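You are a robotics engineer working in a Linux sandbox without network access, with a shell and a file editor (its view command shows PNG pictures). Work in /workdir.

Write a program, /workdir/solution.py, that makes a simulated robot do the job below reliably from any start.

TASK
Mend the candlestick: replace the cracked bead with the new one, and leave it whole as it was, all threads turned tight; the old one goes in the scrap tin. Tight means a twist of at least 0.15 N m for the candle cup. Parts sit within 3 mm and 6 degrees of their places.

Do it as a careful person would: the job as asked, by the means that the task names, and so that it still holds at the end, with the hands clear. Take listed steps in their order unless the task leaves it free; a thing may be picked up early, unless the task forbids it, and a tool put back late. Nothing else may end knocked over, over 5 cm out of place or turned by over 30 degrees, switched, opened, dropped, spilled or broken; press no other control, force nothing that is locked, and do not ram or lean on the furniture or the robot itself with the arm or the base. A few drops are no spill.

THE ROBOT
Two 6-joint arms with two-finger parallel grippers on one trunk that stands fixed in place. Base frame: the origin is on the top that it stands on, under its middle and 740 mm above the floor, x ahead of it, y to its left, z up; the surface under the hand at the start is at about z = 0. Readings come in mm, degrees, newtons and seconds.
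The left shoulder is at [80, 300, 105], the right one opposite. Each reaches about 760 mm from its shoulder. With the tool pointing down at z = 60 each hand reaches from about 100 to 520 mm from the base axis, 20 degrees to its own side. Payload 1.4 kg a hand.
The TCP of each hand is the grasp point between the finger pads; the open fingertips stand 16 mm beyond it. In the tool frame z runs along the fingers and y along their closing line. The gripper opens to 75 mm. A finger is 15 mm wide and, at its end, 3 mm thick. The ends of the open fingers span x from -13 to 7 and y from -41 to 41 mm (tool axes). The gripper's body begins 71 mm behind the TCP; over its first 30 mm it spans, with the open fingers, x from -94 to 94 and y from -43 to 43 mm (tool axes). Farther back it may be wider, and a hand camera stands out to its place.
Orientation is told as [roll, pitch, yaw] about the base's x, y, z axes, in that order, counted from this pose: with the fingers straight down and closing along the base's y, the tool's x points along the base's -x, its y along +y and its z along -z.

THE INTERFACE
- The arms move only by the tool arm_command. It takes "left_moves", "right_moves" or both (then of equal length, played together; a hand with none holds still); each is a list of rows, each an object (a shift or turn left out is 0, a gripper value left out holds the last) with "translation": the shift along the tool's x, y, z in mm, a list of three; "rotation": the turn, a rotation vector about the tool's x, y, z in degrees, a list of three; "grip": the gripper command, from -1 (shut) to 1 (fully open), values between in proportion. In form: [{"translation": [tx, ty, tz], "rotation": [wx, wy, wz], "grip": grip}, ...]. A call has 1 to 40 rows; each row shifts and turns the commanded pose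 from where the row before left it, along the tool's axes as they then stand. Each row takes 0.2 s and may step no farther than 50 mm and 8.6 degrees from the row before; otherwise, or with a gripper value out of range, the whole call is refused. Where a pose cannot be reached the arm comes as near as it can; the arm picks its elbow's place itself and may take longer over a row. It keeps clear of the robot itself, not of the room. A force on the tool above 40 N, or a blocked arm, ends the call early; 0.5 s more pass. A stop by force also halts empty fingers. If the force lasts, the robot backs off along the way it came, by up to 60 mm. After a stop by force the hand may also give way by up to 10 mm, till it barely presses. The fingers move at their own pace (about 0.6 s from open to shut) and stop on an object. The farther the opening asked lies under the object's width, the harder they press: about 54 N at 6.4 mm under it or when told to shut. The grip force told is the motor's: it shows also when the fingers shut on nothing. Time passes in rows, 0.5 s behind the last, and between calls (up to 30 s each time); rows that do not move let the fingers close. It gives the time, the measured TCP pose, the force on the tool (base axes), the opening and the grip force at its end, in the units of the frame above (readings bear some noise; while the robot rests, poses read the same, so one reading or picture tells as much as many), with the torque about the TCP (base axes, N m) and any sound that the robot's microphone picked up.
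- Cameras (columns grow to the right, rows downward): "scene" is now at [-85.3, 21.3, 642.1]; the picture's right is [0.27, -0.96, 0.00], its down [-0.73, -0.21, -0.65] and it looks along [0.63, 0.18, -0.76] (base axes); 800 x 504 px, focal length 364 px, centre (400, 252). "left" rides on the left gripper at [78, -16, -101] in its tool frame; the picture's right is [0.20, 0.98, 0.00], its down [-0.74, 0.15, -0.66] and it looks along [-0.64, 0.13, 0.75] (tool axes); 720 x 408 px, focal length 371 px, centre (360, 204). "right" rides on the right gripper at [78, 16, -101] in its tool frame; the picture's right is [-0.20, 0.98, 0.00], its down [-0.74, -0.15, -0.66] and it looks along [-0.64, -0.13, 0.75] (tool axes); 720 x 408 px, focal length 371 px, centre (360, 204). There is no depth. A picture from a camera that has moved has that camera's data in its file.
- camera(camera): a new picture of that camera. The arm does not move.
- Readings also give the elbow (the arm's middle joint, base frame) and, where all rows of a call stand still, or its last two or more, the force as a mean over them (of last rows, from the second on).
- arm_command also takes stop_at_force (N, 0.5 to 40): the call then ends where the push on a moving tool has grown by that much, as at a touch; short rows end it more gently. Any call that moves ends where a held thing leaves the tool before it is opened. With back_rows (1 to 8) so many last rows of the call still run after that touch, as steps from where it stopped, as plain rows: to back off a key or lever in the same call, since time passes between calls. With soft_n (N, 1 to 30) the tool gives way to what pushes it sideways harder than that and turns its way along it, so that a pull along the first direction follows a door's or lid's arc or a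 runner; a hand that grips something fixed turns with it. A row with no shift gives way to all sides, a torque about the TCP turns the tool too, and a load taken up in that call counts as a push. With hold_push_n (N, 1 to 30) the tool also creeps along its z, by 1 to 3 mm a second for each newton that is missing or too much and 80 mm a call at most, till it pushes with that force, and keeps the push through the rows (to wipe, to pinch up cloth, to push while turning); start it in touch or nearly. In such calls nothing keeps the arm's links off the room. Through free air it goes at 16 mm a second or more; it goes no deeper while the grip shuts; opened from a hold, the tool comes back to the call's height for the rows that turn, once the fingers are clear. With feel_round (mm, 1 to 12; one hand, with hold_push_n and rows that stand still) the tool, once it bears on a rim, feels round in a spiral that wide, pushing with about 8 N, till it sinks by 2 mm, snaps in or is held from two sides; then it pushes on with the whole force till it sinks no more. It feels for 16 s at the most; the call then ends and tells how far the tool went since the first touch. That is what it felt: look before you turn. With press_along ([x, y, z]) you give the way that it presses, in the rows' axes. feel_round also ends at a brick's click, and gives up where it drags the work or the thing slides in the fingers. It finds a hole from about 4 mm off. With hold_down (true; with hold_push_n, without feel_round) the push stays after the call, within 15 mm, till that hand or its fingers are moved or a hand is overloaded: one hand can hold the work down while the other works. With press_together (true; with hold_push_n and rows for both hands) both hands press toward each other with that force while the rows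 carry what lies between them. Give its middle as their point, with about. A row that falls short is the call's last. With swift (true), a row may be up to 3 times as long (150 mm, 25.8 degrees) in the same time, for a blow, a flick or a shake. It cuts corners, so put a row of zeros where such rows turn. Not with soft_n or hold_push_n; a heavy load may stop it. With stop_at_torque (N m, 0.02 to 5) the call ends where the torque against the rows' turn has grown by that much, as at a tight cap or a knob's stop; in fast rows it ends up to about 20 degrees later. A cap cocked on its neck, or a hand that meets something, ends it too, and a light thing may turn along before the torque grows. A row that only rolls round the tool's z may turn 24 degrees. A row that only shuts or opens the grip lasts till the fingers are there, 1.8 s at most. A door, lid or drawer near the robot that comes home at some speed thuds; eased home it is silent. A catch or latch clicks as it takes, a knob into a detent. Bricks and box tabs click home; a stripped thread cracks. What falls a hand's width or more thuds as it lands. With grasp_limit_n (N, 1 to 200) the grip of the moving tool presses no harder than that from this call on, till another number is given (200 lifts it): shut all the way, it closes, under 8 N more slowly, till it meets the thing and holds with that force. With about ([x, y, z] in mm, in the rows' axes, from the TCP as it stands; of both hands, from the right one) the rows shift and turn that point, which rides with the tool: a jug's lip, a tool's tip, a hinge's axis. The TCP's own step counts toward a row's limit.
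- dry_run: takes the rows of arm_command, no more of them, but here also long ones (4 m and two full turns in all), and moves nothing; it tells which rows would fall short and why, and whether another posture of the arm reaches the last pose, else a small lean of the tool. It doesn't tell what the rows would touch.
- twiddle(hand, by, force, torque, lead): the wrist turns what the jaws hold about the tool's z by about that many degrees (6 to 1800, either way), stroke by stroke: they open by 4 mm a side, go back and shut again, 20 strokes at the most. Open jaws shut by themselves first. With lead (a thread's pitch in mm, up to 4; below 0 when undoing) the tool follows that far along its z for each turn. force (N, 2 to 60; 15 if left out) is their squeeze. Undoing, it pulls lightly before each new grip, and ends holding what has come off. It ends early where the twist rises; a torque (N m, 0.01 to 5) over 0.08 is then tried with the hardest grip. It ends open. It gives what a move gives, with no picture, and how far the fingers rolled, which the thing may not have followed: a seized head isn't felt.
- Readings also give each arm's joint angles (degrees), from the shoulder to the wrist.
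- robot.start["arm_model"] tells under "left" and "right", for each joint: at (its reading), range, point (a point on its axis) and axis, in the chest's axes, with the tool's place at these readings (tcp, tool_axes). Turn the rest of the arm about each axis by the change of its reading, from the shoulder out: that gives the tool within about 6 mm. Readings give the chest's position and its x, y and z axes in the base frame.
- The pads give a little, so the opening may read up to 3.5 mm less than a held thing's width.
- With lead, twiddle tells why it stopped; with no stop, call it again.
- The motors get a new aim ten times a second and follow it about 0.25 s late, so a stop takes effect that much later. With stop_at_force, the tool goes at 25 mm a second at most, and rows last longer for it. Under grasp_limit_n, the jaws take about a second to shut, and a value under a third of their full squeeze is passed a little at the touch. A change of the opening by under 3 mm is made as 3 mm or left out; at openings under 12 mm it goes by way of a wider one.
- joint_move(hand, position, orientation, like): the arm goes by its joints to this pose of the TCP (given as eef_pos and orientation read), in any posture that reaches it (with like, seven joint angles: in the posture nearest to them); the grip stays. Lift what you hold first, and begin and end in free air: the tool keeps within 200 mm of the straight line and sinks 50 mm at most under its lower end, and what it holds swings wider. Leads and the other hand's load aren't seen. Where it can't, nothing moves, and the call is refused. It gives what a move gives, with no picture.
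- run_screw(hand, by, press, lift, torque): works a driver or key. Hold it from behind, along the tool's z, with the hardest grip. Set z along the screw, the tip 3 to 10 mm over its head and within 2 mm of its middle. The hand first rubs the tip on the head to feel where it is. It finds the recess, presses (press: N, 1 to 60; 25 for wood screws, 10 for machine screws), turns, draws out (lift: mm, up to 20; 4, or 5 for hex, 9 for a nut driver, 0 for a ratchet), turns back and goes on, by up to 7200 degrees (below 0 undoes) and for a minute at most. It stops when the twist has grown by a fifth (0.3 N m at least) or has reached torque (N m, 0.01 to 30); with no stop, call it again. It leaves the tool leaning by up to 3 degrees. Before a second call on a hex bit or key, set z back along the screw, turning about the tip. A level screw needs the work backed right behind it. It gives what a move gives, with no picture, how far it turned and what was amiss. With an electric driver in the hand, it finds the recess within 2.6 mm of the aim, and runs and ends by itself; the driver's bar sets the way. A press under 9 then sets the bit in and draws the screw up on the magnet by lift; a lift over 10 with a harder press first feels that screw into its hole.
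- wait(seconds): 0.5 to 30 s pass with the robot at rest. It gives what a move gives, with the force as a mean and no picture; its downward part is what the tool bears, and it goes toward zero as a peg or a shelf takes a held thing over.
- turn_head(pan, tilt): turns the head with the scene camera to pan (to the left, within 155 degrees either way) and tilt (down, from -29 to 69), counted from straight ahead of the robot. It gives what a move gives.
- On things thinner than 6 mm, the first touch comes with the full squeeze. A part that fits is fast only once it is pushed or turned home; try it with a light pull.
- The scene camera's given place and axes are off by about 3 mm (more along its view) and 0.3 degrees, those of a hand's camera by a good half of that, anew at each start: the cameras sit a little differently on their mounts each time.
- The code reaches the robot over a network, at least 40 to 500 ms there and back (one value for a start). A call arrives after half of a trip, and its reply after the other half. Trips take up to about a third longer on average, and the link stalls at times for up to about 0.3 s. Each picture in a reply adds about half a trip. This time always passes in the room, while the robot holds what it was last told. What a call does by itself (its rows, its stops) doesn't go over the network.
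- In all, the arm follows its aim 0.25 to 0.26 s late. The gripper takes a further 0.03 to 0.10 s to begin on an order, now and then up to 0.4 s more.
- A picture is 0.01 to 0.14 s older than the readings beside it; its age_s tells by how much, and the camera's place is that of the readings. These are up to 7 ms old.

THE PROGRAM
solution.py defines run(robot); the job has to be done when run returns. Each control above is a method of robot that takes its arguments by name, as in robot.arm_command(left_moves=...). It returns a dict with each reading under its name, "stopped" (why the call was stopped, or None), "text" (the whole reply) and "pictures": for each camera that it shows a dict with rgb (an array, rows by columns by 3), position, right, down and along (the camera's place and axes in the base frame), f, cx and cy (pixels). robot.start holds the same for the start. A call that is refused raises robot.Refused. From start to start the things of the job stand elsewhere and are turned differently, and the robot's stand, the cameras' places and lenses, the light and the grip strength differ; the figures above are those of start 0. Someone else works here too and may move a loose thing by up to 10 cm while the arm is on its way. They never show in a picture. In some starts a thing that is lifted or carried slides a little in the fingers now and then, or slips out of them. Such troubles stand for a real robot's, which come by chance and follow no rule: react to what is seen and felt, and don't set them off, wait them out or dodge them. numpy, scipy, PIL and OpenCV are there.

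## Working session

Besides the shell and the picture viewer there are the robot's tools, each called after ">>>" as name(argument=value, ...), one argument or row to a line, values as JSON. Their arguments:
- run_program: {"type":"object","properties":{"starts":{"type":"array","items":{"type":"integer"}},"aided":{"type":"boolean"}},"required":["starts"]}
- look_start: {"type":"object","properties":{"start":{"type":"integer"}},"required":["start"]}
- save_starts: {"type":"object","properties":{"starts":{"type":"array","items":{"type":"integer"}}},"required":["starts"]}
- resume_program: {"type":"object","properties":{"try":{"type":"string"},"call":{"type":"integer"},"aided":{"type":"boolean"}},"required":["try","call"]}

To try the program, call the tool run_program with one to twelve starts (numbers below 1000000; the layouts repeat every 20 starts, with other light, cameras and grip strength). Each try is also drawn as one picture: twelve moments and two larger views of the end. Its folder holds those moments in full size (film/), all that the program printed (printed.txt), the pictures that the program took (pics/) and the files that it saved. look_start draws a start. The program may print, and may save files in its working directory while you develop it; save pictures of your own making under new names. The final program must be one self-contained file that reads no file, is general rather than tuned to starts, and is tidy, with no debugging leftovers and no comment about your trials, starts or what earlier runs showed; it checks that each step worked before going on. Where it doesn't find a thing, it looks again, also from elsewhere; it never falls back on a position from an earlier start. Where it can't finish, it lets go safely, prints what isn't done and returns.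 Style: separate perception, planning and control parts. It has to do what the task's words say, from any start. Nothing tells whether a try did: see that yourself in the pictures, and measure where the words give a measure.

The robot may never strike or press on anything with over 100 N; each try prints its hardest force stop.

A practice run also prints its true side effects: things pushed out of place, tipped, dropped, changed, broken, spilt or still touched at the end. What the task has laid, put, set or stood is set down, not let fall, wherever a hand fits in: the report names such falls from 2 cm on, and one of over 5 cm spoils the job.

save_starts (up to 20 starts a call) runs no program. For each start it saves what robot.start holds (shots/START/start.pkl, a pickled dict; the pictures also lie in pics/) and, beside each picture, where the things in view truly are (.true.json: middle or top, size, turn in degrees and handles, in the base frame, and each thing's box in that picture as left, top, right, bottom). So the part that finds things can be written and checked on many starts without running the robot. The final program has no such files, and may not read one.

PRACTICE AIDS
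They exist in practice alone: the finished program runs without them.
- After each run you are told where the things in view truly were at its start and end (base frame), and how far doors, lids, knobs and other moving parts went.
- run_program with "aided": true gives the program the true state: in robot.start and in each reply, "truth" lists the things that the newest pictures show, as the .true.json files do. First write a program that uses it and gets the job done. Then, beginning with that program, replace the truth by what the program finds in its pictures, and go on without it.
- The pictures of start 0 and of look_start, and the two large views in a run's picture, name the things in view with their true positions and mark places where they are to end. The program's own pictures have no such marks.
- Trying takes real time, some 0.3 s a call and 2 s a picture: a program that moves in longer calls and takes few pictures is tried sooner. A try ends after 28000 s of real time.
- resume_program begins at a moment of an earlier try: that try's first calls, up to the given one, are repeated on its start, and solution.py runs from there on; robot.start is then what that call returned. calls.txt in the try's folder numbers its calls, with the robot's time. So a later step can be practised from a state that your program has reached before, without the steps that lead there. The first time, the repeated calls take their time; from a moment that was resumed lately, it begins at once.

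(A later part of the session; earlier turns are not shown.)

```bash
cd /workdir/dev; ls -la . src exp; wc -l src/*.py; cat mk.sh; cat mkr.sh; cat lg.sh
```

```text
.:
total 280
drwxr-xr-x 5 agent agent 4096 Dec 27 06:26 .
drwxr-xr-x 7 agent agent 4096 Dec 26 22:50 ..
-rw-r--r-- 1 agent agent 3629 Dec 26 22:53 ba.py
-rw-r--r-- 1 agent agent 2377 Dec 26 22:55 ba2.py
-rw-r--r-- 1 agent agent 1549 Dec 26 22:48 base.py
-rw-r--r-- 1 agent agent  929 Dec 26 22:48 e1.py
-rw-r--r-- 1 agent agent 1574 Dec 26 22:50 e2.py
-rw-r--r-- 1 agent agent  445 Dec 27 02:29 ed.py
drwxr-xr-x 2 agent agent 4096 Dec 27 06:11 exp
-rw-r--r-- 1 agent agent 2617 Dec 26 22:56 fitm.py
-rw-r--r-- 1 agent agent 1755 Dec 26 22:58 fitm2.py
-rw-r--r-- 1 agent agent 2661 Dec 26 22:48 kin.py
-rwxr-xr-x 1 agent agent  191 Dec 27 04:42 lg.sh
-rw-r--r-- 1 agent agent  249 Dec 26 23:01 lib.py
-rwxr-xr-x 1 agent agent  214 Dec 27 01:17 mk.sh
-rwxr-xr-x 1 agent agent  245 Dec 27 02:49 mkr.sh
-rw-r--r-- 1 agent agent  455 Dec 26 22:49 ov.py
-rw-r--r-- 1 agent agent 1173 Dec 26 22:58 plot.py
-rwxr-xr-x 1 agent agent   66 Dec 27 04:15 py
-rw-r--r-- 1 agent agent 1348 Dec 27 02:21 rec.py
-rw-r--r-- 1 agent agent  615 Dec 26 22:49 sheet.py
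-rw-r--r-- 1 agent agent 4594 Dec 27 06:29 sim.py
-rw-r--r-- 1 agent agent  176 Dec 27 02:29 simall.sh
drwxr-xr-x 2 agent agent 4096 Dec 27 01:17 src
drwxr-xr-x 2 agent agent 4096 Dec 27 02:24 src_v1
-rw-r--r-- 1 agent agent  832 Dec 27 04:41 st.py
-rw-r--r-- 1 agent agent  280 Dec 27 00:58 t10.py
-rw-r--r-- 1 agent agent 1761 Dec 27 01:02 t11.py
-rw-r--r-- 1 agent agent  906 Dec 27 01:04 t12.py
-rw-r--r-- 1 agent agent  550 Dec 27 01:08 t13.py
-rw-r--r-- 1 agent agent  856 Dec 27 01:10 t14.py
-rw-r--r-- 1 agent agent 2592 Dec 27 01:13 t15.py
-rw-r--r-- 1 agent agent 1042 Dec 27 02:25 t16.py
-rw-r--r-- 1 agent agent  500 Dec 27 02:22 t17.py
-rw-r--r-- 1 agent agent  723 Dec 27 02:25 t18.py
-rw-r--r-- 1 agent agent 1418 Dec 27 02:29 t19.py
-rw-r--r-- 1 agent agent  280 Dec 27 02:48 t20.py
-rw-r--r-- 1 agent agent  943 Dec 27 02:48 t21.py
-rw-r--r-- 1 agent agent 2236 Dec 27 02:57 t22.py
-rw-r--r-- 1 agent agent 1659 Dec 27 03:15 t23.py
-rw-r--r-- 1 agent agent  463 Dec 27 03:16 t24.py
-rw-r--r-- 1 agent agent 3911 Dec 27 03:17 t25.py
-rw-r--r-- 1 agent agent  730 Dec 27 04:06 t26.py
-rw-r--r-- 1 agent agent 1885 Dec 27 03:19 t27.py
-rw-r--r-- 1 agent agent  562 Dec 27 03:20 t28.py
-rw-r--r-- 1 agent agent  446 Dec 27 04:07 t29.py
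-rw-r--r-- 1 agent agent  916 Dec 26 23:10 t3.py
-rw-r--r-- 1 agent agent 1575 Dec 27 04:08 t30.py
-rw-r--r-- 1 agent agent 1024 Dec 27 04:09 t31.py
-rw-r--r-- 1 agent agent  959 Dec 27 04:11 t32.py
-rw-r--r-- 1 agent agent 1544 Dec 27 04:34 t33.py
-rw-r--r-- 1 agent agent  485 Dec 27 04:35 t34.py
-rw-r--r-- 1 agent agent 1795 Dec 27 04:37 t35.py
-rw-r--r-- 1 agent agent 1024 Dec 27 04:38 t36.py
-rw-r--r-- 1 agent agent  509 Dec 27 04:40 t37.py
-rw-r--r-- 1 agent agent 1295 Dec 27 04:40 t38.py
-rw-r--r-- 1 agent agent 1229 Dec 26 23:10 t4.py
-rw-r--r-- 1 agent agent 1553 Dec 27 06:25 t40.py
-rw-r--r-- 1 agent agent 2004 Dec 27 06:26 t41.py
-rw-r--r-- 1 agent agent 2106 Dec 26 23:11 t5.py
-rw-r--r-- 1 agent agent  296 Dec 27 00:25 t6.py
-rw-r--r-- 1 agent agent  541 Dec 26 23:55 t7.py
-rw-r--r-- 1 agent agent  906 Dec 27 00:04 t8.py
-rw-r--r-- 1 agent agent  685 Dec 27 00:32 t9.py
-rw-r--r-- 1 agent agent 1165 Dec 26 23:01 t_cal.py
-rw-r--r-- 1 agent agent  872 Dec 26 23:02 t_tip.py
-rw-r--r-- 1 agent agent  975 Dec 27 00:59 t_tip2.py
-rwxr-xr-x 1 agent agent  104 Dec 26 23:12 x.sh
-rwxr-xr-x 1 agent agent   98 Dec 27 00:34 x2.sh

exp:
total 108
drwxr-xr-x 2 agent agent  4096 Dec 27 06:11 .
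drwxr-xr-x 5 agent agent  4096 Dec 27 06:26 ..
-rw-r--r-- 1 agent agent   561 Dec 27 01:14 c2.py
-rw-r--r-- 1 agent agent  2602 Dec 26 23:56 common.py
-rw-r--r-- 1 agent agent  1262 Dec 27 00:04 e10.py
-rw-r--r-- 1 agent agent   771 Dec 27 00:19 e11.py
-rw-r--r-- 1 agent agent   970 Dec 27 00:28 e12.py
-rw-r--r-- 1 agent agent  1153 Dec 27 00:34 e13.py
-rw-r--r-- 1 agent agent  1526 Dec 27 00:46 e14.py
-rw-r--r-- 1 agent agent  1146 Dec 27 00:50 e15.py
-rw-r--r-- 1 agent agent  1555 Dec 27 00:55 e16.py
-rw-r--r-- 1 agent agent   605 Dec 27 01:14 e17.py
-rw-r--r-- 1 agent agent  1391 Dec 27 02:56 e18.py
-rw-r--r-- 1 agent agent  1785 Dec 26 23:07 e3.py
-rw-r--r-- 1 agent agent  1001 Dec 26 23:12 e4.py
-rw-r--r-- 1 agent agent  1027 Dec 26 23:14 e5.py
-rw-r--r-- 1 agent agent   825 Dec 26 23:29 e6.py
-rw-r--r-- 1 agent agent  3769 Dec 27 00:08 e7.py
-rw-r--r-- 1 agent agent   883 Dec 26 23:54 e8.py
-rw-r--r-- 1 agent agent   887 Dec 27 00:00 e9.py
-rw-r--r-- 1 agent agent  3085 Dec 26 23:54 hand0.py
-rw-r--r-- 1 agent agent 10572 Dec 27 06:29 harness.py
-rw-r--r-- 1 agent agent    34 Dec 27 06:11 x_one.py
-rw-r--r-- 1 agent agent  1706 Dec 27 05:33 x_probe.py
-rw-r--r-- 1 agent agent  1653 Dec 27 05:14 x_tight.py

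src:
total 116
drwxr-xr-x 2 agent agent  4096 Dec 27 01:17 .
drwxr-xr-x 5 agent agent  4096 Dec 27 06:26 ..
-rw-r--r-- 1 agent agent  7600 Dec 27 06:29 10_geometry.py
-rw-r--r-- 1 agent agent  3117 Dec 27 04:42 15_parts.py
-rw-r--r-- 1 agent agent 15620 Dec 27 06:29 20_calibration.py
-rw-r--r-- 1 agent agent  6737 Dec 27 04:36 30_outlines.py
-rw-r--r-- 1 agent agent  8358 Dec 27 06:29 40_things.py
-rw-r--r-- 1 agent agent 16656 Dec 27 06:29 50_planning.py
-rw-r--r-- 1 agent agent  7488 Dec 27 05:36 60_arm.py
-rw-r--r-- 1 agent agent 11850 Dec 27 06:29 70_scout.py
-rw-r--r-- 1 agent agent 18207 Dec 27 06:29 80_job.py
  188 src/10_geometry.py
   72 src/15_parts.py
  294 src/20_calibration.py
  116 src/30_outlines.py
  161 src/40_things.py
  302 src/50_planning.py
  155 src/60_arm.py
  235 src/70_scout.py
  409 src/80_job.py
 1932 total
#!/bin/bash
cd /workdir/dev; python - "$@" <<'P'
import sys,glob
open('../solution.py','w').write('\n\n'.join(open(f).read() for f in sorted(glob.glob('src/*.py')))+''.join(open(f).read() for f in sys.argv[1:]))
P
#!/bin/bash
# mkr.sh "('027_start3', 155)"  -> harness with resume
cd /workdir/dev; python - "$1" <<'P'
import sys
open('/tmp/h.py','w').write(open('exp/harness.py').read().replace('#RESUME#','RESUME = '+sys.argv[1]))
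P
./mk.sh ${2:-} /tmp/h.py
#!/bin/bash
# lg.sh RUN [pattern]: compact log
grep -E "^\[|Trouble|>>|!!|passes|offset${2:+|$2}" /workdir/runs/$1/log.txt | cut -c1-150 | awk '/^\[/{l=$0; next} {if(l)print l; l=""; print}'
```

```bash
cd /workdir/dev; cat src/80_job.py
```

```text
# ======================================================================================
# Control, part 3: the job.
# ======================================================================================


class Mender:
    """Takes the candlestick down to its cracked bead and builds it up again with the new one."""

    SQUEEZE = 30.0                                # N
    CLEAR_OF_ROD = ROD_TOP + 22
    SNUG, TIGHT = 0.12, 0.3                       # N m; the latter with the joints' friction, of about 0.07
    MOST_TROUBLES = 14

    def __init__(self, robot):
        self.robot, self.scout = robot, Scout(robot)
        self.left, self.right = self.arms = self.scout.arms
        self.layout, self.plan, self.go = self.scout.layout, self.scout.plan, self.scout.go
        self.calibrated = self.surveyed = self.scrapped = self.tight = self.done = False
        self.grip_spoilt = False                  # the held part may have been twisted in the jaws

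    def mend(self):
        troubled = False
        for _ in range(self.MOST_TROUBLES):
            try:
                if troubled:
                    self.recover()
                while not self.done:
                    self.next_step()
                print("The candlestick is mended, and the cracked bead is in the scrap tin.")
                return
            except (Trouble, self.robot.Refused) as trouble:
                print(f"Trouble: {trouble}.")
                troubled = True
        self.give_up()

    def next_step(self):
        threaded, loose = self.layout.threaded, self.layout.loose
        wanted = None if OLD_BEAD in threaded or CUP in threaded else MENDED[len(threaded)]
        holder = next((arm for arm in self.arms if arm.held), None)
        missing = [part for part in [*MENDED, *[OLD_BEAD] * (not self.scrapped)] if part not in [*threaded, *loose]]
        if not self.calibrated:
            self.scout.calibrate()
            self.calibrated = True
        elif not self.surveyed:
            self.scout.survey()
            self.surveyed = True
        elif holder and holder.held is OLD_BEAD:
            self.put_in_tin(holder)
        elif holder and holder.held is wanted and self._held_fit_for_rod(holder):
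            self.thread_on(holder)
        elif holder:
            self.park(holder)
        elif missing:
            self.find(missing[0])
        elif threaded == AS_FOUND:
            self.unscrew_cup()
        elif OLD_BEAD in threaded:
            self.take_from_rod()
        elif not self.scrapped:
            self.take_from_table(OLD_BEAD)
        elif wanted:
            self.take_from_table(wanted)
        elif not self.tight:
            self.tighten_cup()
        else:
            self.inspect()

    def recover(self):
        """Brings both hands out into the open, and looks again at the candlestick."""
        for arm in sorted(self.arms, key=lambda arm: arm.way_out is not None):
            self._withdraw(arm)
        if self.surveyed:
            self.scout.check_stack()

    def find(self, part):
        if part is OLD_BEAD and self.scout.finds_in_tin():
            self.scrapped = True
        elif self.scout.finds_on_rod(part):
            self.layout.threaded.append(part)
        else:
            self.scout.find_on_table(part)

    def inspect(self):
        self.scout.check_stack()
        for arm in self.arms:
            self.scout.rest(arm)
        self.scrapped = self.scout.finds_in_tin()
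        for arm in self.arms:
            self.scout.rest(arm)
        self.tight = self.layout.threaded == MENDED
        self.done = self.tight and self.scrapped
        if not self.done:
            raise Trouble("the last look shows that the job is not complete")

    def give_up(self):
        """Sets down what is held, takes the hands away and tells what is left to do."""
        for arm, step in itertools.product(self.arms, (self._withdraw, self.park, self._withdraw)):
            with contextlib.suppress(Trouble, self.robot.Refused):
                if arm.held or step == self._withdraw:
                    step(arm)
        undone = [f"the {part.name} is not on the rod" for part in MENDED if part not in self.layout.threaded]
        undone += ["the cracked bead is not in the scrap tin"] * (not self.scrapped)
        undone += ["the candle cup has not been turned tight"] * (not self.tight)
        print("Not done:", "; ".join(undone or ["the last look at the work"]) + ".")

    def _withdraw(self, arm):
        way_out, arm.way_out = arm.way_out, None
        if arm.held and not arm.grips(arm.held):
            arm.held = None
        if way_out is not None:
            if not arm.held and arm.opening > 10:
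                arm.set_jaws(arm.opening + 25)
            arm.push(way_out, 8)
        self.scout.rest(arm)

    # ---- taking and letting go

    def take_from_rod(self):
        layout = self.layout
        part, count = layout.threaded[-1], len(layout.threaded) - 1
        leans = [part.lean - less for less in (0, 3, 6)]
        arm, hold, heading = self._choose_grip(part, leans, layout.seat(count), self._heading_at_rod)
        if arm is self.right:
            self.scout.locate_stick(arm)
            self.scout.rest(self.left)
        self.go(arm, backed_off(carrying(hold, layout.seat(count), heading), *OFF_ROD), jaw_opening(part))
        self.scout.confirm_top(arm)
        self._grasp(arm, part, make_pose(layout.seat(count), rot(2, heading)), hold)
        self._lift_off_rod(arm, heading, 4)

    def take_from_table(self, part):
        loose = self.layout.loose
        self.scout.locate_part(part)
        arm, hold, heading = self._choose_grip(part, [part.lean, 20], loose[part][:3, 3], self._heading_on_table)
        self.go(arm, backed_off(carrying(hold, loose[part][:3, 3], heading), *OFF_TABLE), jaw_opening(part))
        self.scout.confirm_part(arm, part)
        self._grasp(arm, part, make_pose(loose[part][:3, 3], rot(2, heading)), hold)
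        del loose[part]
        arm.way_out = shifted(arm.goal_pose, 45 * UP)
        self._leave(arm, 6)
        self._check_grip(arm)

    def park(self, arm):
        part = arm.held
        spot = self.plan[arm].parking_spot(part)
        if spot is None:
            raise Trouble(f"there is no place to put the {part.name}")
        pose = carrying(arm.hold, spot, self.plan[arm].bearing(spot))
        self.go(arm, shifted(pose, 45 * UP))
        self._set_down(arm, pose, OFF_TABLE, jaw_opening(part))
        self.layout.loose[part] = make_pose(spot)
        self._leave(arm)
        self.scout.confirm_part(arm, part)

    def put_in_tin(self, arm):
        self.scout.locate_tin()
        place, hold = self.layout.tin + 5 * UP, upright_grip(arm.held, 25)
        heading = self._heading_on_table(arm, arm.held, hold, place, ["tin"])
        if heading is None:
            raise Trouble("the hand has no room at the scrap tin")
        pose = carrying(hold, place, heading)
        self.go(arm, backed_off(pose, 40, 55))
        if not shows_tin(self.scout.edges(arm.look()), place):
            raise Trouble("the scrap tin is not where it was")
        self._set_down(arm, pose, (20, 60), arm.opening + 12)
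        self._leave(arm)
        self.scout.rest(arm)
        self.scrapped = self.scout.finds_in_tin()

    def thread_on(self, arm):
        part, layout, watcher = arm.held, self.layout, arm.other
        lowest = stack_height(layout.threaded) + part.slide
        heading = self._heading_at_rod(arm, part, arm.hold, layout.stick + lowest * UP)
        if heading is None:
            raise Trouble("the hand has no room at the candlestick")

        def over_foot(height):
            return carrying(arm.hold, layout.stick + height * UP, heading)

        self.go(arm, over_foot(self.CLEAR_OF_ROD))
        watch = self.plan[watcher].watch_pose([over_foot(ROD_TOP - 12)])
        if watch is None:
            raise Trouble(f"the {watcher.side} hand has no room to watch the rod")
        self.go(watcher, watch, watcher.FULL_OPENING)
        self._check_grip(arm)
        arm.way_out = arm.goal_pose
        for _ in range(4):
            arm.line(over_foot(ROD_TOP + 10), 4)
            self.scout.measure_hold(arm, self.scout.locate_rod(arm, watcher))
            if apart(over_foot(ROD_TOP)[:3, 3], arm.pose[:3, 3]) < 4.5:
                break
        arm.line(over_foot(ROD_TOP + 3), 2)
        arm.settle(0.8)
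        self.grip_spoilt = True
        self._feel_for_hole(arm, over_foot(ROD_TOP))
        arm.push(over_foot(max(ROD_TOP - 10, lowest - 2)), 2)
        hold, place = arm.hold, self.scout.measure_hold(arm, watcher.look())
        arm.hold = hold
        if apart(place, layout.stick) > 8 or place[2] - layout.stick[2] > ROD_TOP - 1.5:
            raise Trouble(f"the {part.name} did not find the rod")
        self.scout.rest(watcher)
        arm.push(over_foot(lowest - 2), 4)
        self._check_grip(arm)
        if arm.pose[2, 3] > over_foot(stack_height(layout.threaded) + 16)[2, 3]:
            raise Trouble(f"the {part.name} did not go down the rod")
        layout.threaded.append(part)
        layout.cup_turns = THREAD_TURNS
        self._let_go(arm, OFF_ROD, jaw_opening(part))
        self._leave(arm)
        self.scout.confirm_top(arm)

    def _feel_for_hole(self, arm, on_tip):
        """Rubs the held part lightly to and fro over the rod's tip until it sinks on to the rod."""
        arm.follow([shifted(on_tip, -z * UP) for z in (-1, 0, 1, 1, 1, 1)], press=[0, 0, 0, 1, 2.5, 4])
        angle, lag, sunk = heading_of(arm.pose[:3, 3] - on_tip[:3, 3]), 1.0, -2.5 if arm.held is CUP else -6
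        for count, turn in enumerate([180, 160, 140, 170, 120] * 3):
            height = arm.pose[2, 3] - on_tip[2, 3]
            if height < sunk:
                return
            if arm.held is CUP:
                sunk = max(sunk, height - 2.8)
            angle, radius = angle + turn, 2.8 + count / 10
            arm.push(shifted(on_tip, (radius + lag) * ahead(angle)), 2.5, press=4)
            lag = np.clip(lag + 0.6 * (radius - (arm.pose - on_tip)[:3, 3] @ ahead(angle)), 0, 4.5)
        raise Trouble(f"the {arm.held.name} did not find the rod")

    def _held_fit_for_rod(self, arm):
        """Whether the fingers lean from the part's axis about as they must at the rod."""
        return abs(np.degrees(np.arccos(-arm.hold[2, 2])) - arm.held.lean) < 8 and not self.grip_spoilt

    def _choose_grip(self, part, leans, place, find_heading):
        """The hand, hold and heading for taking a part; the right hand is the one at the tin's side."""
        for arm, lean in itertools.product(self.arms[::-1] if part is OLD_BEAD else self.arms, leans):
            self.scout.rest(arm.other)
            hold = upright_grip(part, lean)
            heading = find_heading(arm, part, hold, place)
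            if heading is not None:
                return arm, hold, heading
        raise Trouble(f"the hands have no room at the {part.name}")

    def _heading_at_rod(self, arm, part, hold, seat):
        def poses_for(heading):
            seated = carrying(hold, seat, heading)
            return [seated, backed_off(seated, *OFF_ROD), carrying(hold, at_height(seat, self.CLEAR_OF_ROD), heading)]
        return self.plan[arm].best_heading(seat, poses_for, jaw_opening(part), ["stack"])

    def _heading_on_table(self, arm, part, hold, place, without=()):
        def poses_for(heading):
            return [carrying(hold, place, heading), backed_off(carrying(hold, place, heading), *OFF_TABLE)]
        floor = ["table", "pad"] if apart(place, self.layout.pad) < 70 else ["table"]
        return self.plan[arm].best_heading(place, poses_for, jaw_opening(part), [part, *floor, *without])

    def _grasp(self, arm, part, part_pose, hold):
        pose, arm.way_out = part_pose @ inverse(hold), arm.goal_pose
        away = arm.goal_pose[:3, 3] - pose[:3, 3]
        away -= pose[:3, 1] * (away @ pose[:3, 1])
        arm.line(shifted(pose, 0.6 * away))
        arm.line(shifted(pose, 0.2 * away))
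        arm.line(pose, 3)
        arm.settle(1.2)
        self._close_on(arm, part, part_pose)

    def _close_on(self, arm, part, part_pose):
        hold = inverse(arm.pose) @ part_pose
        self._squeeze(arm, part, self.SQUEEZE)
        hold[1, 3] -= apply(hold, part.grip_height * UP)[1]
        arm.held, arm.hold, self.grip_spoilt = part, hold, False

    def _squeeze(self, arm, part, force):
        """The jaws are not told to shut all the way, lest they seize the rod if the part slips out."""
        arm.set_jaws(2 * part.radius - 11, force)
        if not arm.grips(part):
            raise Trouble(f"the jaws missed the {part.name}")

    def _check_grip(self, arm):
        if not arm.grips(arm.held):
            raise Trouble(f"the {arm.held.name} slipped out of the jaws")

    def _lift_off_rod(self, arm, heading, step):
        self.layout.threaded.pop()
        arm.way_out = carrying(arm.hold, self.layout.stick + self.CLEAR_OF_ROD * UP, heading)
        self._leave(arm, step)
        self._check_grip(arm)

    def _set_down(self, arm, pose, stand_off, opening):
        arm.way_out = arm.goal_pose
        arm.line(shifted(pose, 10 * UP), 7)
        self._check_grip(arm)
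        arm.push(shifted(pose, -5 * UP), 1.5)
        self._let_go(arm, stand_off, opening)

    def _let_go(self, arm, stand_off, opening):
        arm.set_jaws(opening)
        arm.held, arm.way_out = None, backed_off(arm.goal_pose, *stand_off)

    def _leave(self, arm, step=8):
        arm.push(arm.way_out, step)
        arm.way_out = None

    # ---- the cup's thread

    def unscrew_cup(self):
        arm, layout = self.left, self.layout
        self._hold_foot(14)
        first, last = self._reach_for_cup()
        for _ in range(round(3 * THREAD_TURNS * 360 / (last - first))):
            self._regrip_cup(first, self.SQUEEZE)
            layout.cup_turns += (last - first) / 360
            arm.follow(blend(arm.goal_pose, layout.cup_grip(last), 10, 7))
            if layout.cup_turns > THREAD_TURNS + 0.16 and self._cup_comes_off(last):
                self._lift_off_rod(arm, last, 2)
                self._release_foot()
                return
        raise Trouble("the candle cup does not come off")

    def _cup_comes_off(self, heading):
        """Tries the cup with a light pull, and is left holding it if it follows."""
        arm, pose = self.left, self.left.goal_pose
        self._close_on(arm, CUP, make_pose(self.layout.seat(len(MENDED) - 1), rot(2, heading)))
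        arm.held = None
        arm.push(shifted(pose, 12 * UP), 2)
        if arm.pose[2, 3] > pose[2, 3] + 6:
            arm.held = CUP
        else:
            arm.push(pose, 3)
        return arm.held is CUP

    def tighten_cup(self):
        arm, layout = self.left, self.layout
        self.scout.rest(self.right)
        self.scout.locate_stick(arm)
        self._hold_foot(20)
        first, last = self._reach_for_cup()
        for _ in range(round(1.5 * THREAD_TURNS * 360 / (last - first))):
            self._regrip_cup(last, 200)
            stopped = arm.turn_against(blend(arm.goal_pose, layout.cup_grip(first), 10, 6), 4, self.SNUG)
            layout.cup_turns -= (last - heading_of(arm.pose[:3, 2])) / 360
            if stopped:
                self.right.bear_down(20)
            if (stopped or arm.twist > self.TIGHT - 0.05) and self._turn_home(first, last):
                self.tight = True
                self._release_cup()
                self._release_foot()
                return
        raise Trouble("the candle cup does not get tight")

    def _turn_home(self, first, last, step=4):
        """Turns the cup on in small steps until the mean twist of the last ones tells that it is tight."""
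        self._regrip_cup(last, 200)
        twists = []
        for turned in np.arange(step, last - first, step):
            self.left.follow([self.layout.cup_grip(last - turned)], press=4)
            self.layout.cup_turns -= step / 360
            twists.append(self.left.twist)
            if turned >= 20 and np.mean(twists[-4:]) > self.TIGHT - 0.0015 * max(turned - 40, 0):
                return True
        return False

    def _reach_for_cup(self):
        """Brings the open jaws round the cup, and gives the first and last heading of a stroke."""
        arm, stroke = self.left, self.plan[self.left].stroke()
        if stroke is None:
            raise Trouble("the hand has no room to turn the candle cup")
        middle = np.mean(stroke)
        self.go(arm, backed_off(self.layout.cup_grip(middle), *OFF_ROD), 55)
        self.scout.confirm_top(arm)
        arm.way_out = arm.goal_pose
        arm.line(self.layout.cup_grip(middle), 6)
        return stroke

    def _regrip_cup(self, heading, force):
        self.left.set_jaws(50)
        self.left.move(blend(self.left.goal_pose, self.layout.cup_grip(heading), 10, 7.5))
        self._squeeze(self.left, CUP, force)

    def _release_cup(self):
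        arm = self.left
        arm.set_jaws(50)
        arm.move(blend(arm.goal_pose, self.layout.cup_grip(heading_of(arm.way_out[:3, 2])), 10, 7.5))
        self._leave(arm)

    def _hold_foot(self, force):
        arm = self.right
        self.scout.rest(self.left)
        stick = self.layout.stick
        heading = self.plan[arm].best_heading(
            stick, lambda h: [foot_press(stick, h, 24, 40), foot_press(stick, h, 75, 80)], 0, ["stack"],
            offsets=range(-20, 61, 10), usual=30)
        if heading is None:
            raise Trouble("the right hand has no room at the foot")
        self.go(arm, foot_press(stick, heading, 75, 80), 0)
        stick, _ = self.scout.confirm_stick(arm, depth=12)
        arm.way_out = arm.goal_pose
        arm.line(foot_press(stick, heading, 32, 42))
        arm.line(foot_press(stick, heading, 24, 28), 4)
        arm.settle(1.2)
        arm.push(foot_press(stick, heading), 3)
        arm.bear_down(force)

    def _release_foot(self):
        arm = self.right
        arm.follow([arm.goal_pose] * 4, press=[10, 6, 3, 0])
        arm.push(backed_off(arm.goal_pose, 5, 15), 5)
        self._leave(arm)
        self.scout.rest(arm)


def run(robot):
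    Mender(robot).mend()
```

```bash
cd /workdir/dev; cat src/10_geometry.py src/15_parts.py src/60_arm.py
```

```text
import contextlib
import copy
import itertools
from dataclasses import dataclass

import cv2
import numpy as np
from scipy import ndimage, sparse
from scipy.sparse.csgraph import dijkstra
from scipy.spatial.distance import cdist
from scipy.spatial.transform import Rotation

# ======================================================================================
# Geometry: poses are 4 x 4 matrices, lengths are in mm and angles in degrees.
# ======================================================================================

UP = np.array([0.0, 0.0, 1.0])
FINGERS_DOWN = np.diag([-1.0, 1.0, -1.0])


def rot(axis, angle):
    """Rotation matrix about the x (0), y (1) or z (2) axis."""
    c, s = np.cos(np.radians(angle)), np.sin(np.radians(angle))
    i, j = (axis + 1) % 3, (axis + 2) % 3
    matrix = np.eye(3)
    matrix[i, i], matrix[i, j], matrix[j, i], matrix[j, j] = c, -s, s, c
    return matrix


def from_rotvec(vector):
    return Rotation.from_rotvec(vector, degrees=True).as_matrix()


def to_rotvec(matrix):
    return Rotation.from_matrix(matrix).as_rotvec(degrees=True)


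def make_pose(position, axes=None):
    pose = np.eye(4)
    pose[:3, 3] = position
    if axes is not None:
        pose[:3, :3] = axes
    return pose


def inverse(pose):
    return make_pose(-pose[:3, :3].T @ pose[:3, 3], pose[:3, :3].T)


def apply(pose, points):
    return np.asarray(points, float) @ pose[:3, :3].T + pose[:3, 3]


def shifted(pose, shift):
    return make_pose(pose[:3, 3] + shift, pose[:3, :3])


def unit(vector):
    return vector / np.linalg.norm(vector, axis=-1, keepdims=True)


def heading_of(vector):
    return np.degrees(np.arctan2(vector[1], vector[0]))


def ahead(heading):
    """Level unit vector with this heading."""
    return rot(2, heading)[:, 0]


def at_height(point, z):
    return np.array([point[0], point[1], z], float)


def apart(first, second):
    """Level distance between two points."""
    return np.hypot(first[0] - second[0], first[1] - second[1])


def crossing(points, directions):
    """The point nearest to all the lines that run through these points in these directions."""
    across = np.eye(3) - unit(directions)[:, :, None] * unit(directions)[:, None]
    return np.linalg.solve(across.sum(axis=0), np.einsum("nij,nj->i", across, points))


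def leaning(heading, lean):
    """Tool axes with level jaws, the fingers leaning from straight down toward the heading."""
    return rot(2, heading) @ rot(1, -lean) @ FINGERS_DOWN


def blend(first, last, step, turn):
    """Poses on the straight way from first (left out) to last, step mm and turn degrees apart."""
    shift = last[:3, 3] - first[:3, 3]
    vector = to_rotvec(last[:3, :3] @ first[:3, :3].T)
    count = int(np.ceil(max(np.linalg.norm(shift) / step, np.linalg.norm(vector) / turn, 1e-6)))
    return [make_pose(first[:3, 3] + shift * t, from_rotvec(vector * t) @ first[:3, :3])
            for t in np.arange(1, count + 1) / count]


def read_tool_pose(reply, side):
    turn = Rotation.from_euler("xyz", reply[side + "_orientation"], degrees=True).as_matrix()
    return make_pose(reply[side + "_eef_pos"], turn @ FINGERS_DOWN)


def read_camera_pose(picture):
    axes = np.array([picture["right"], picture["down"], picture["along"]]).T
    return make_pose(picture["position"], Rotation.from_matrix(axes).as_matrix())


class Kinematics:
    """One arm's chain, with the errors that lie between its motor readings and the true hand."""

    SHOULDER_OFFSET, UPPER_ARM, FOREARM, FOREARM_BEND, WRIST = 20.0, 264.06, 252.24, 13.75, 73.9
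    TCP_FROM_WRIST = np.array([44.0, 0.0, 166.3])
    LINK_WEIGHTS = np.array([14.4, 9.6, 4.6, 11.3])            # N: upper arm, forearm, wrist, hand
    SAG = np.array([0.0, 0.045, 0.05, 0.15, 0.65, 0.0])        # degrees for each N m on a joint

    def __init__(self, side, start):
        model = start["arm_model"][side]
        self.sign = 1.0 if side == "left" else -1.0
        self.base = at_height(model["point"][0], start["chest position"][2])
        self.limits = np.delete(np.array(model["range"], float), 2, axis=0)
        self.told_mount = inverse(read_tool_pose(start, side)) @ read_camera_pose(start["pictures"][side])
        self.mount = self.told_mount.copy()
        self.zero_errors = np.zeros(6)
        self.base_error = np.zeros(3)

    def chain(self, q):
        """The ideal tool pose at these joint angles, with each joint's axis and a point on it."""
        s = self.sign
        plane = rot(2, -s * q[0])
        shoulder = self.base + plane[:, 0] * self.SHOULDER_OFFSET
        elbow = shoulder + (plane @ rot(1, q[1]))[:, 2] * self.UPPER_ARM
        hinge = elbow + (plane @ rot(1, q[1] + q[2] - self.FOREARM_BEND))[:, 2] * self.FOREARM
        link = plane @ rot(1, q[1] + q[2] + q[3])
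        wrist = hinge + link[:, 2] * self.WRIST
        tool = link @ rot(0, -s * (q[4] - 90)) @ rot(2, -s * q[5])
        axes = np.array([-s * UP, plane[:, 1], plane[:, 1], plane[:, 1], -s * link[:, 0], -s * tool[:, 2]])
        points = np.array([self.base, shoulder, elbow, hinge, wrist, wrist])
        return make_pose(wrist + tool @ self.TCP_FROM_WRIST, tool), axes, points

    def solve(self, pose):
        """The ideal joint angles for a tool pose; the arm is stretched where it is too far."""
        x, y, z = pose[:3, 3] - pose[:3, :3] @ self.TCP_FROM_WRIST - self.base
        bearing = heading_of((x, y))
        tool = rot(2, -bearing) @ pose[:3, :3]
        swing = np.degrees(np.arcsin(np.clip(tool[1, 2], -1, 1)))
        pitch = (np.degrees(np.arctan2(tool[0, 2], tool[2, 2])) + 60) % 360 - 60
        out = np.hypot(x, y) - self.SHOULDER_OFFSET - self.WRIST * np.sin(np.radians(pitch))
        up = z - self.WRIST * np.cos(np.radians(pitch))
        a, b = self.UPPER_ARM, self.FOREARM
        bend = np.arccos(np.clip((out ** 2 + up ** 2 - a ** 2 - b ** 2) / (2 * a * b), -1, 1))
        shoulder = np.degrees(np.arctan2(out, up) - np.arctan2(b * np.sin(bend), a + b * np.cos(bend)))
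        elbow = np.degrees(bend) + self.FOREARM_BEND
        roll = heading_of(((rot(1, pitch) @ rot(0, -swing)).T @ tool)[:, 0])
        s = self.sign
        return np.array([-s * bearing, shoulder, elbow, pitch - shoulder - elbow, 90 + s * swing, -s * roll])

    def weight_torques(self, q):
        pose, axes, points = self.chain(q)
        centres = np.vstack([(points[1:4] + points[2:5]) / 2, points[4] + 60 * pose[:3, 2]])
        torques = np.zeros(6)
        for joint in range(1, 5):
            lever = self.LINK_WEIGHTS[joint - 1:] @ (centres[joint - 1:] - points[joint]) / 1000
            torques[joint] = axes[joint, 1] * lever[0] - axes[joint, 0] * lever[1]
        return torques

    def link_angles(self, motors):
        return motors + self.zero_errors + self.SAG * self.weight_torques(motors)

    def true_pose(self, motors):
        return shifted(self.chain(self.link_angles(motors))[0], self.base_error)

    def motors_for(self, true_pose):
        q = self.solve(shifted(true_pose, -self.base_error)) - self.zero_errors
        return q - self.SAG * self.weight_torques(q)

    def motors_at(self, picture):
        return self.solve(read_camera_pose(picture) @ inverse(self.told_mount))

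    def slack(self, true_pose):
        """Degrees that the tightest joint has left at this pose; below 0 it is out of reach."""
        q = self.solve(shifted(true_pose, -self.base_error))
        stretch, fold = q[2] - self.FOREARM_BEND - 15, 155 - q[2]
        q -= self.zero_errors
        return min((q - self.limits[:, 0]).min(), (self.limits[:, 1] - q).min(), stretch, fold)


# ======================================================================================
# The candlestick: each piece is a turned shape, given as (radius, height) from below.
# ======================================================================================


@dataclass(frozen=True, eq=False)
class Part:
    name: str
    flank: np.ndarray
    grip_height: float
    lean: float = 45.0            # of the fingers; a low part needs more, for the hand to clear the rod
    bore: float = 3.7             # radius of the opening in its top
    slide: float = 0.0            # the last bit of its way down the rod, which the hand does not carry it

    @property
    def height(self):
        return self.flank[-1, 1]

    @property
    def radius(self):
        return self.flank[:, 0].max()

    @property
    def profile(self):
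        return np.vstack([self.flank, (self.bore, self.height)])

    def middle(self, pose):
        return apply(pose, self.height / 2 * UP)


def bead_flank(radius, height, flat):
    angles = np.linspace(-1, 1, 9) * np.arccos(flat / radius)
    return np.c_[radius * np.cos(angles), height / 2 * (1 + np.sin(angles) / np.sin(angles[-1]))]


FOOT = np.array([(47, 0), (47, 4.5), (44, 7.5), (35, 13), (24, 18), (14, 22.5), (12, 25), (12, 33),
                 (13.5, 33.5), (13.5, 36)])
ROD_RADIUS, ROD_TOP = 3.0, 170.0
COLLAR_FLANK = np.array([(14, 0), (14, 12)])

OLD_BEAD = Part("cracked bead", bead_flank(17.7, 28, 6), 16, lean=57)
NEW_BEAD = Part("new bead", OLD_BEAD.flank, 16, lean=49, slide=11)
LOWER_COLLAR = Part("lower collar", COLLAR_FLANK, 12)
BALUSTER = Part("baluster", np.array([(11.5, 0), (11.5, 3), (8, 6), (9.2, 12), (13, 22), (14.9, 29), (14.5, 34),
                                      (12.5, 38), (10, 40)]), 32)
UPPER_COLLAR = Part("upper collar", COLLAR_FLANK, 12)
RED_BEAD = Part("red bead", bead_flank(13, 20, 4.5), 13.5)
DRIP_PAN = Part("drip pan", np.array([(11, 0), (12, 3), (27, 7.5), (27, 13.5)]), 13)
CUP = Part("candle cup", np.array([(11, 0), (11.5, 3), (14.8, 7.5), (14.8, 32), (17, 35), (17, 37.5)]), 34,
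           bore=11.5, slide=4)
ABOVE_BEAD = [LOWER_COLLAR, BALUSTER, UPPER_COLLAR, RED_BEAD, DRIP_PAN]
AS_FOUND, MENDED = [OLD_BEAD, *ABOVE_BEAD, CUP], [NEW_BEAD, *ABOVE_BEAD, CUP]
THREAD_TURNS, THREAD_PITCH = 4, 1.0


def stack_height(parts):
    """Height above the table of the top of these parts, threaded on the foot in this order."""
    return FOOT[-1, 1] + sum(part.height for part in parts)


def upper_end(profile, height=128.0):
    first = np.argmax(profile[:, 1] > height)
    radius = np.interp(height, profile[first - 1:first + 1, 1], profile[first - 1:first + 1, 0])
    return np.vstack([(radius, height), profile[first:]])


def stack_profile(parts, cup_rise=0.0):
    pieces = [FOOT] + [part.flank + (0, stack_height(parts[:n]) + cup_rise * (part is CUP))
                       for n, part in enumerate(parts)]
    top = pieces[-1][-1, 1]
    rod = [(ROD_RADIUS, top), (ROD_RADIUS, ROD_TOP - 1.5), (ROD_RADIUS - 1.5, ROD_TOP), (0, ROD_TOP)]
    return np.vstack(pieces + [[(CUP.bore, top)] if CUP in parts else rod])
# ======================================================================================
# Control, part 1: one arm, moved along true poses in spite of its friction and softness.
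# ======================================================================================


class Trouble(Exception):
    """A step did not go as planned."""


class Arm:
    """Turns true tool poses into rows, and keeps what the robot last reported of this arm."""

    FRICTION = np.array([0.22, 0.33, 0.45, 0.42, 0.3, 0.3])    # degrees that a moving motor trails
    BACKLASH = np.array([0.12, 0, 0, 0, 0, 0])                 # degrees that a link trails its motor
    SOFTNESS = 1 / np.radians([80, 80, 80, 10, 10, 10])        # degrees for each N m
    FULL_OPENING = 75.0

    def __init__(self, robot, side):
        self.robot, self.side, self.model = robot, side, Kinematics(side, robot.start)
        self.other, self.reply = None, robot.start
        self.friction = self.FRICTION + self.BACKLASH
        self.held, self.hold = None, None         # the part in the jaws, and its pose in the tool's frame
        self.way_out = None                       # while the hand is among things: a pose straight out of them
        self._start_afresh()

    @property
    def motors(self):
        return self.model.solve(read_tool_pose(self.reply, self.side)) - self._backlash()

    @property
    def pose(self):
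        return self.model.true_pose(self.motors)

    @property
    def goal_pose(self):
        return self.model.true_pose(self.goal)

    @property
    def opening(self):
        return self.reply[self.side + "_grip_width"]

    @property
    def twist(self):
        return self.reply[self.side + "_wrist_torque"][2]

    def snapshot(self):
        """The motors' angles and a picture taken at them."""
        picture = self.robot.camera(camera=self.side)["pictures"][self.side]
        return self.model.motors_at(picture) - self._backlash(), picture

    def look(self):
        motors, picture = self.snapshot()
        return View(picture, self.model.true_pose(motors) @ self.model.mount)

    def follow(self, poses, press=0.0, opening=None, **options):
        """One row for each pose; press (N, one value or one a pose) bears down on what is touched."""
        if min(self.model.slack(pose) for pose in poses) < 0:
            raise Trouble(f"a place is out of the {self.side} arm's reach")
        commands = []
        for pose, force in zip(poses, np.broadcast_to(press, len(poses))):
            motors = self.model.motors_for(pose)
            self.lead = np.clip(self.lead + 3 * (motors - self.goal), -self.friction, self.friction)
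            self.goal = motors
            commands.append(motors + self.lead + force * self._give(motors))
        self._send(commands, opening, **options)

    def move(self, poses, opening=None):
        """A move through free air, whose miss teaches friction and the drift of the aim."""
        self.follow(poses, opening=opening)
        trail = np.clip(self.goal - self.motors, -0.3, 0.3) * np.trunc(self.lead / self.friction)
        self.friction = np.clip(self.friction + 0.05 * trail, 0.6 * self.FRICTION, 2.5 * self.FRICTION)
        wanted, reached = self.model.chain(self.goal)[0], self.model.chain(self.motors)[0]
        turn = from_rotvec(0.3 * to_rotvec(reached[:3, :3] @ wanted[:3, :3].T))
        self.aim = make_pose(self.aim[:3, 3] + 0.3 * (reached - wanted)[:3, 3], turn @ self.aim[:3, :3])

    def line(self, pose, step=10.0):
        self.move(blend(self.goal_pose, pose, step, 4.0))

    def push(self, pose, step, press=0.0):
        """A straight move in touch with something."""
        self.follow(blend(self.goal_pose, pose, step, 4.0), press)

    def turn_against(self, poses, press, torque):
        """Follows the poses until the twist against the turn has grown by this much; tells if it has."""
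        try:
            self.follow(poses, press, stop_at_torque=torque)
        except Trouble as trouble:
            if "torque" not in str(trouble):
                raise
            return True
        return False

    def settle(self, tolerance, tries=4):
        """Creeps on to the goal, each joint led by as much as it was just seen to trail."""
        for _ in range(tries):
            if np.linalg.norm((self.pose - self.goal_pose)[:3, 3]) < tolerance:
                return
            miss, trail = self.goal - self.motors, self.model.solve(self.aim) - self.motors
            onward = np.sign(miss) * np.maximum(trail * np.sign(miss), 0.7 * self.friction)
            lead = np.where(np.abs(miss) < 0.08, trail, onward)
            self.lead = np.clip(lead, -self.friction, self.friction)
            self._send([self.goal + lead])

    def bear_down(self, force):
        """Presses down where the hand is, but is not aimed so far past that it would count as blocked."""
        step = inverse(self.model.chain(self.goal)[0]) @ self.model.chain(self.goal + self._give(self.goal))[0]
        force = min(force, 125 / np.linalg.norm(step[:3, 3]), 23.5 / np.linalg.norm(to_rotvec(step[:3, :3])))
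        self.follow([self.goal_pose] * 6, press=np.linspace(0, force, 6))

    def set_jaws(self, opening, squeeze=None):
        limit = {} if squeeze is None else {"grasp_limit_n": squeeze}
        self._call([{"grip": self._grip_value(opening)}], **limit)

    def grips(self, part):
        """Whether the closed jaws stand as wide as this part."""
        return -6 < self.opening - 2 * part.radius < 3

    def _start_afresh(self):
        self.lead = np.zeros(6)
        self.aim, self.goal = read_tool_pose(self.reply, self.side), self.motors

    def _backlash(self):
        return self.BACKLASH * self.lead / self.friction

    def _grip_value(self, opening):
        return float(np.clip(2 * opening / self.FULL_OPENING - 1, -1, 1))

    def _give(self, motors):
        """By how much the joints must be aimed past a pose to press down with 1 N there."""
        pose, axes, points = self.model.chain(motors)
        return -np.cross(axes, pose[:3, 3] - points)[:, 2] / 1000 * (self.SOFTNESS + self.model.SAG)

    def _send(self, commands, opening=None, **options):
        """Rows are rounded as the robot rounds them, so that the aim kept here stays true."""
        rows = []
        for command in commands:
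            for pose in blend(self.aim, self.model.chain(command)[0], 45.0, 8.0):
                step = inverse(self.aim) @ pose
                shift, turn = step[:3, 3].round(1), to_rotvec(step[:3, :3]).round(2)
                self.aim = self.aim @ make_pose(shift, from_rotvec(turn))
                rows.append({"translation": shift.tolist(), "rotation": turn.tolist()})
        if opening is not None:
            rows[0]["grip"] = self._grip_value(opening)
        for first in range(0, len(rows), 40):
            self._call(rows[first:first + 40], **options)

    def _call(self, rows, **options):
        self.reply = self.robot.arm_command(**{self.side + "_moves": rows}, **options)
        miss = np.linalg.norm(self.reply[self.side + "_eef_pos"] - self.aim[:3, 3])
        if self.reply["stopped"]:                 # a stop makes both arms aim at where they are
            self.other.reply = self.reply
            self.other._start_afresh()
        if self.reply["stopped"] or ("out of reach" in self.reply["text"] and miss > 12):
            self._start_afresh()
            raise Trouble(self.reply["stopped"] or f"the {self.side} arm fell short")
```

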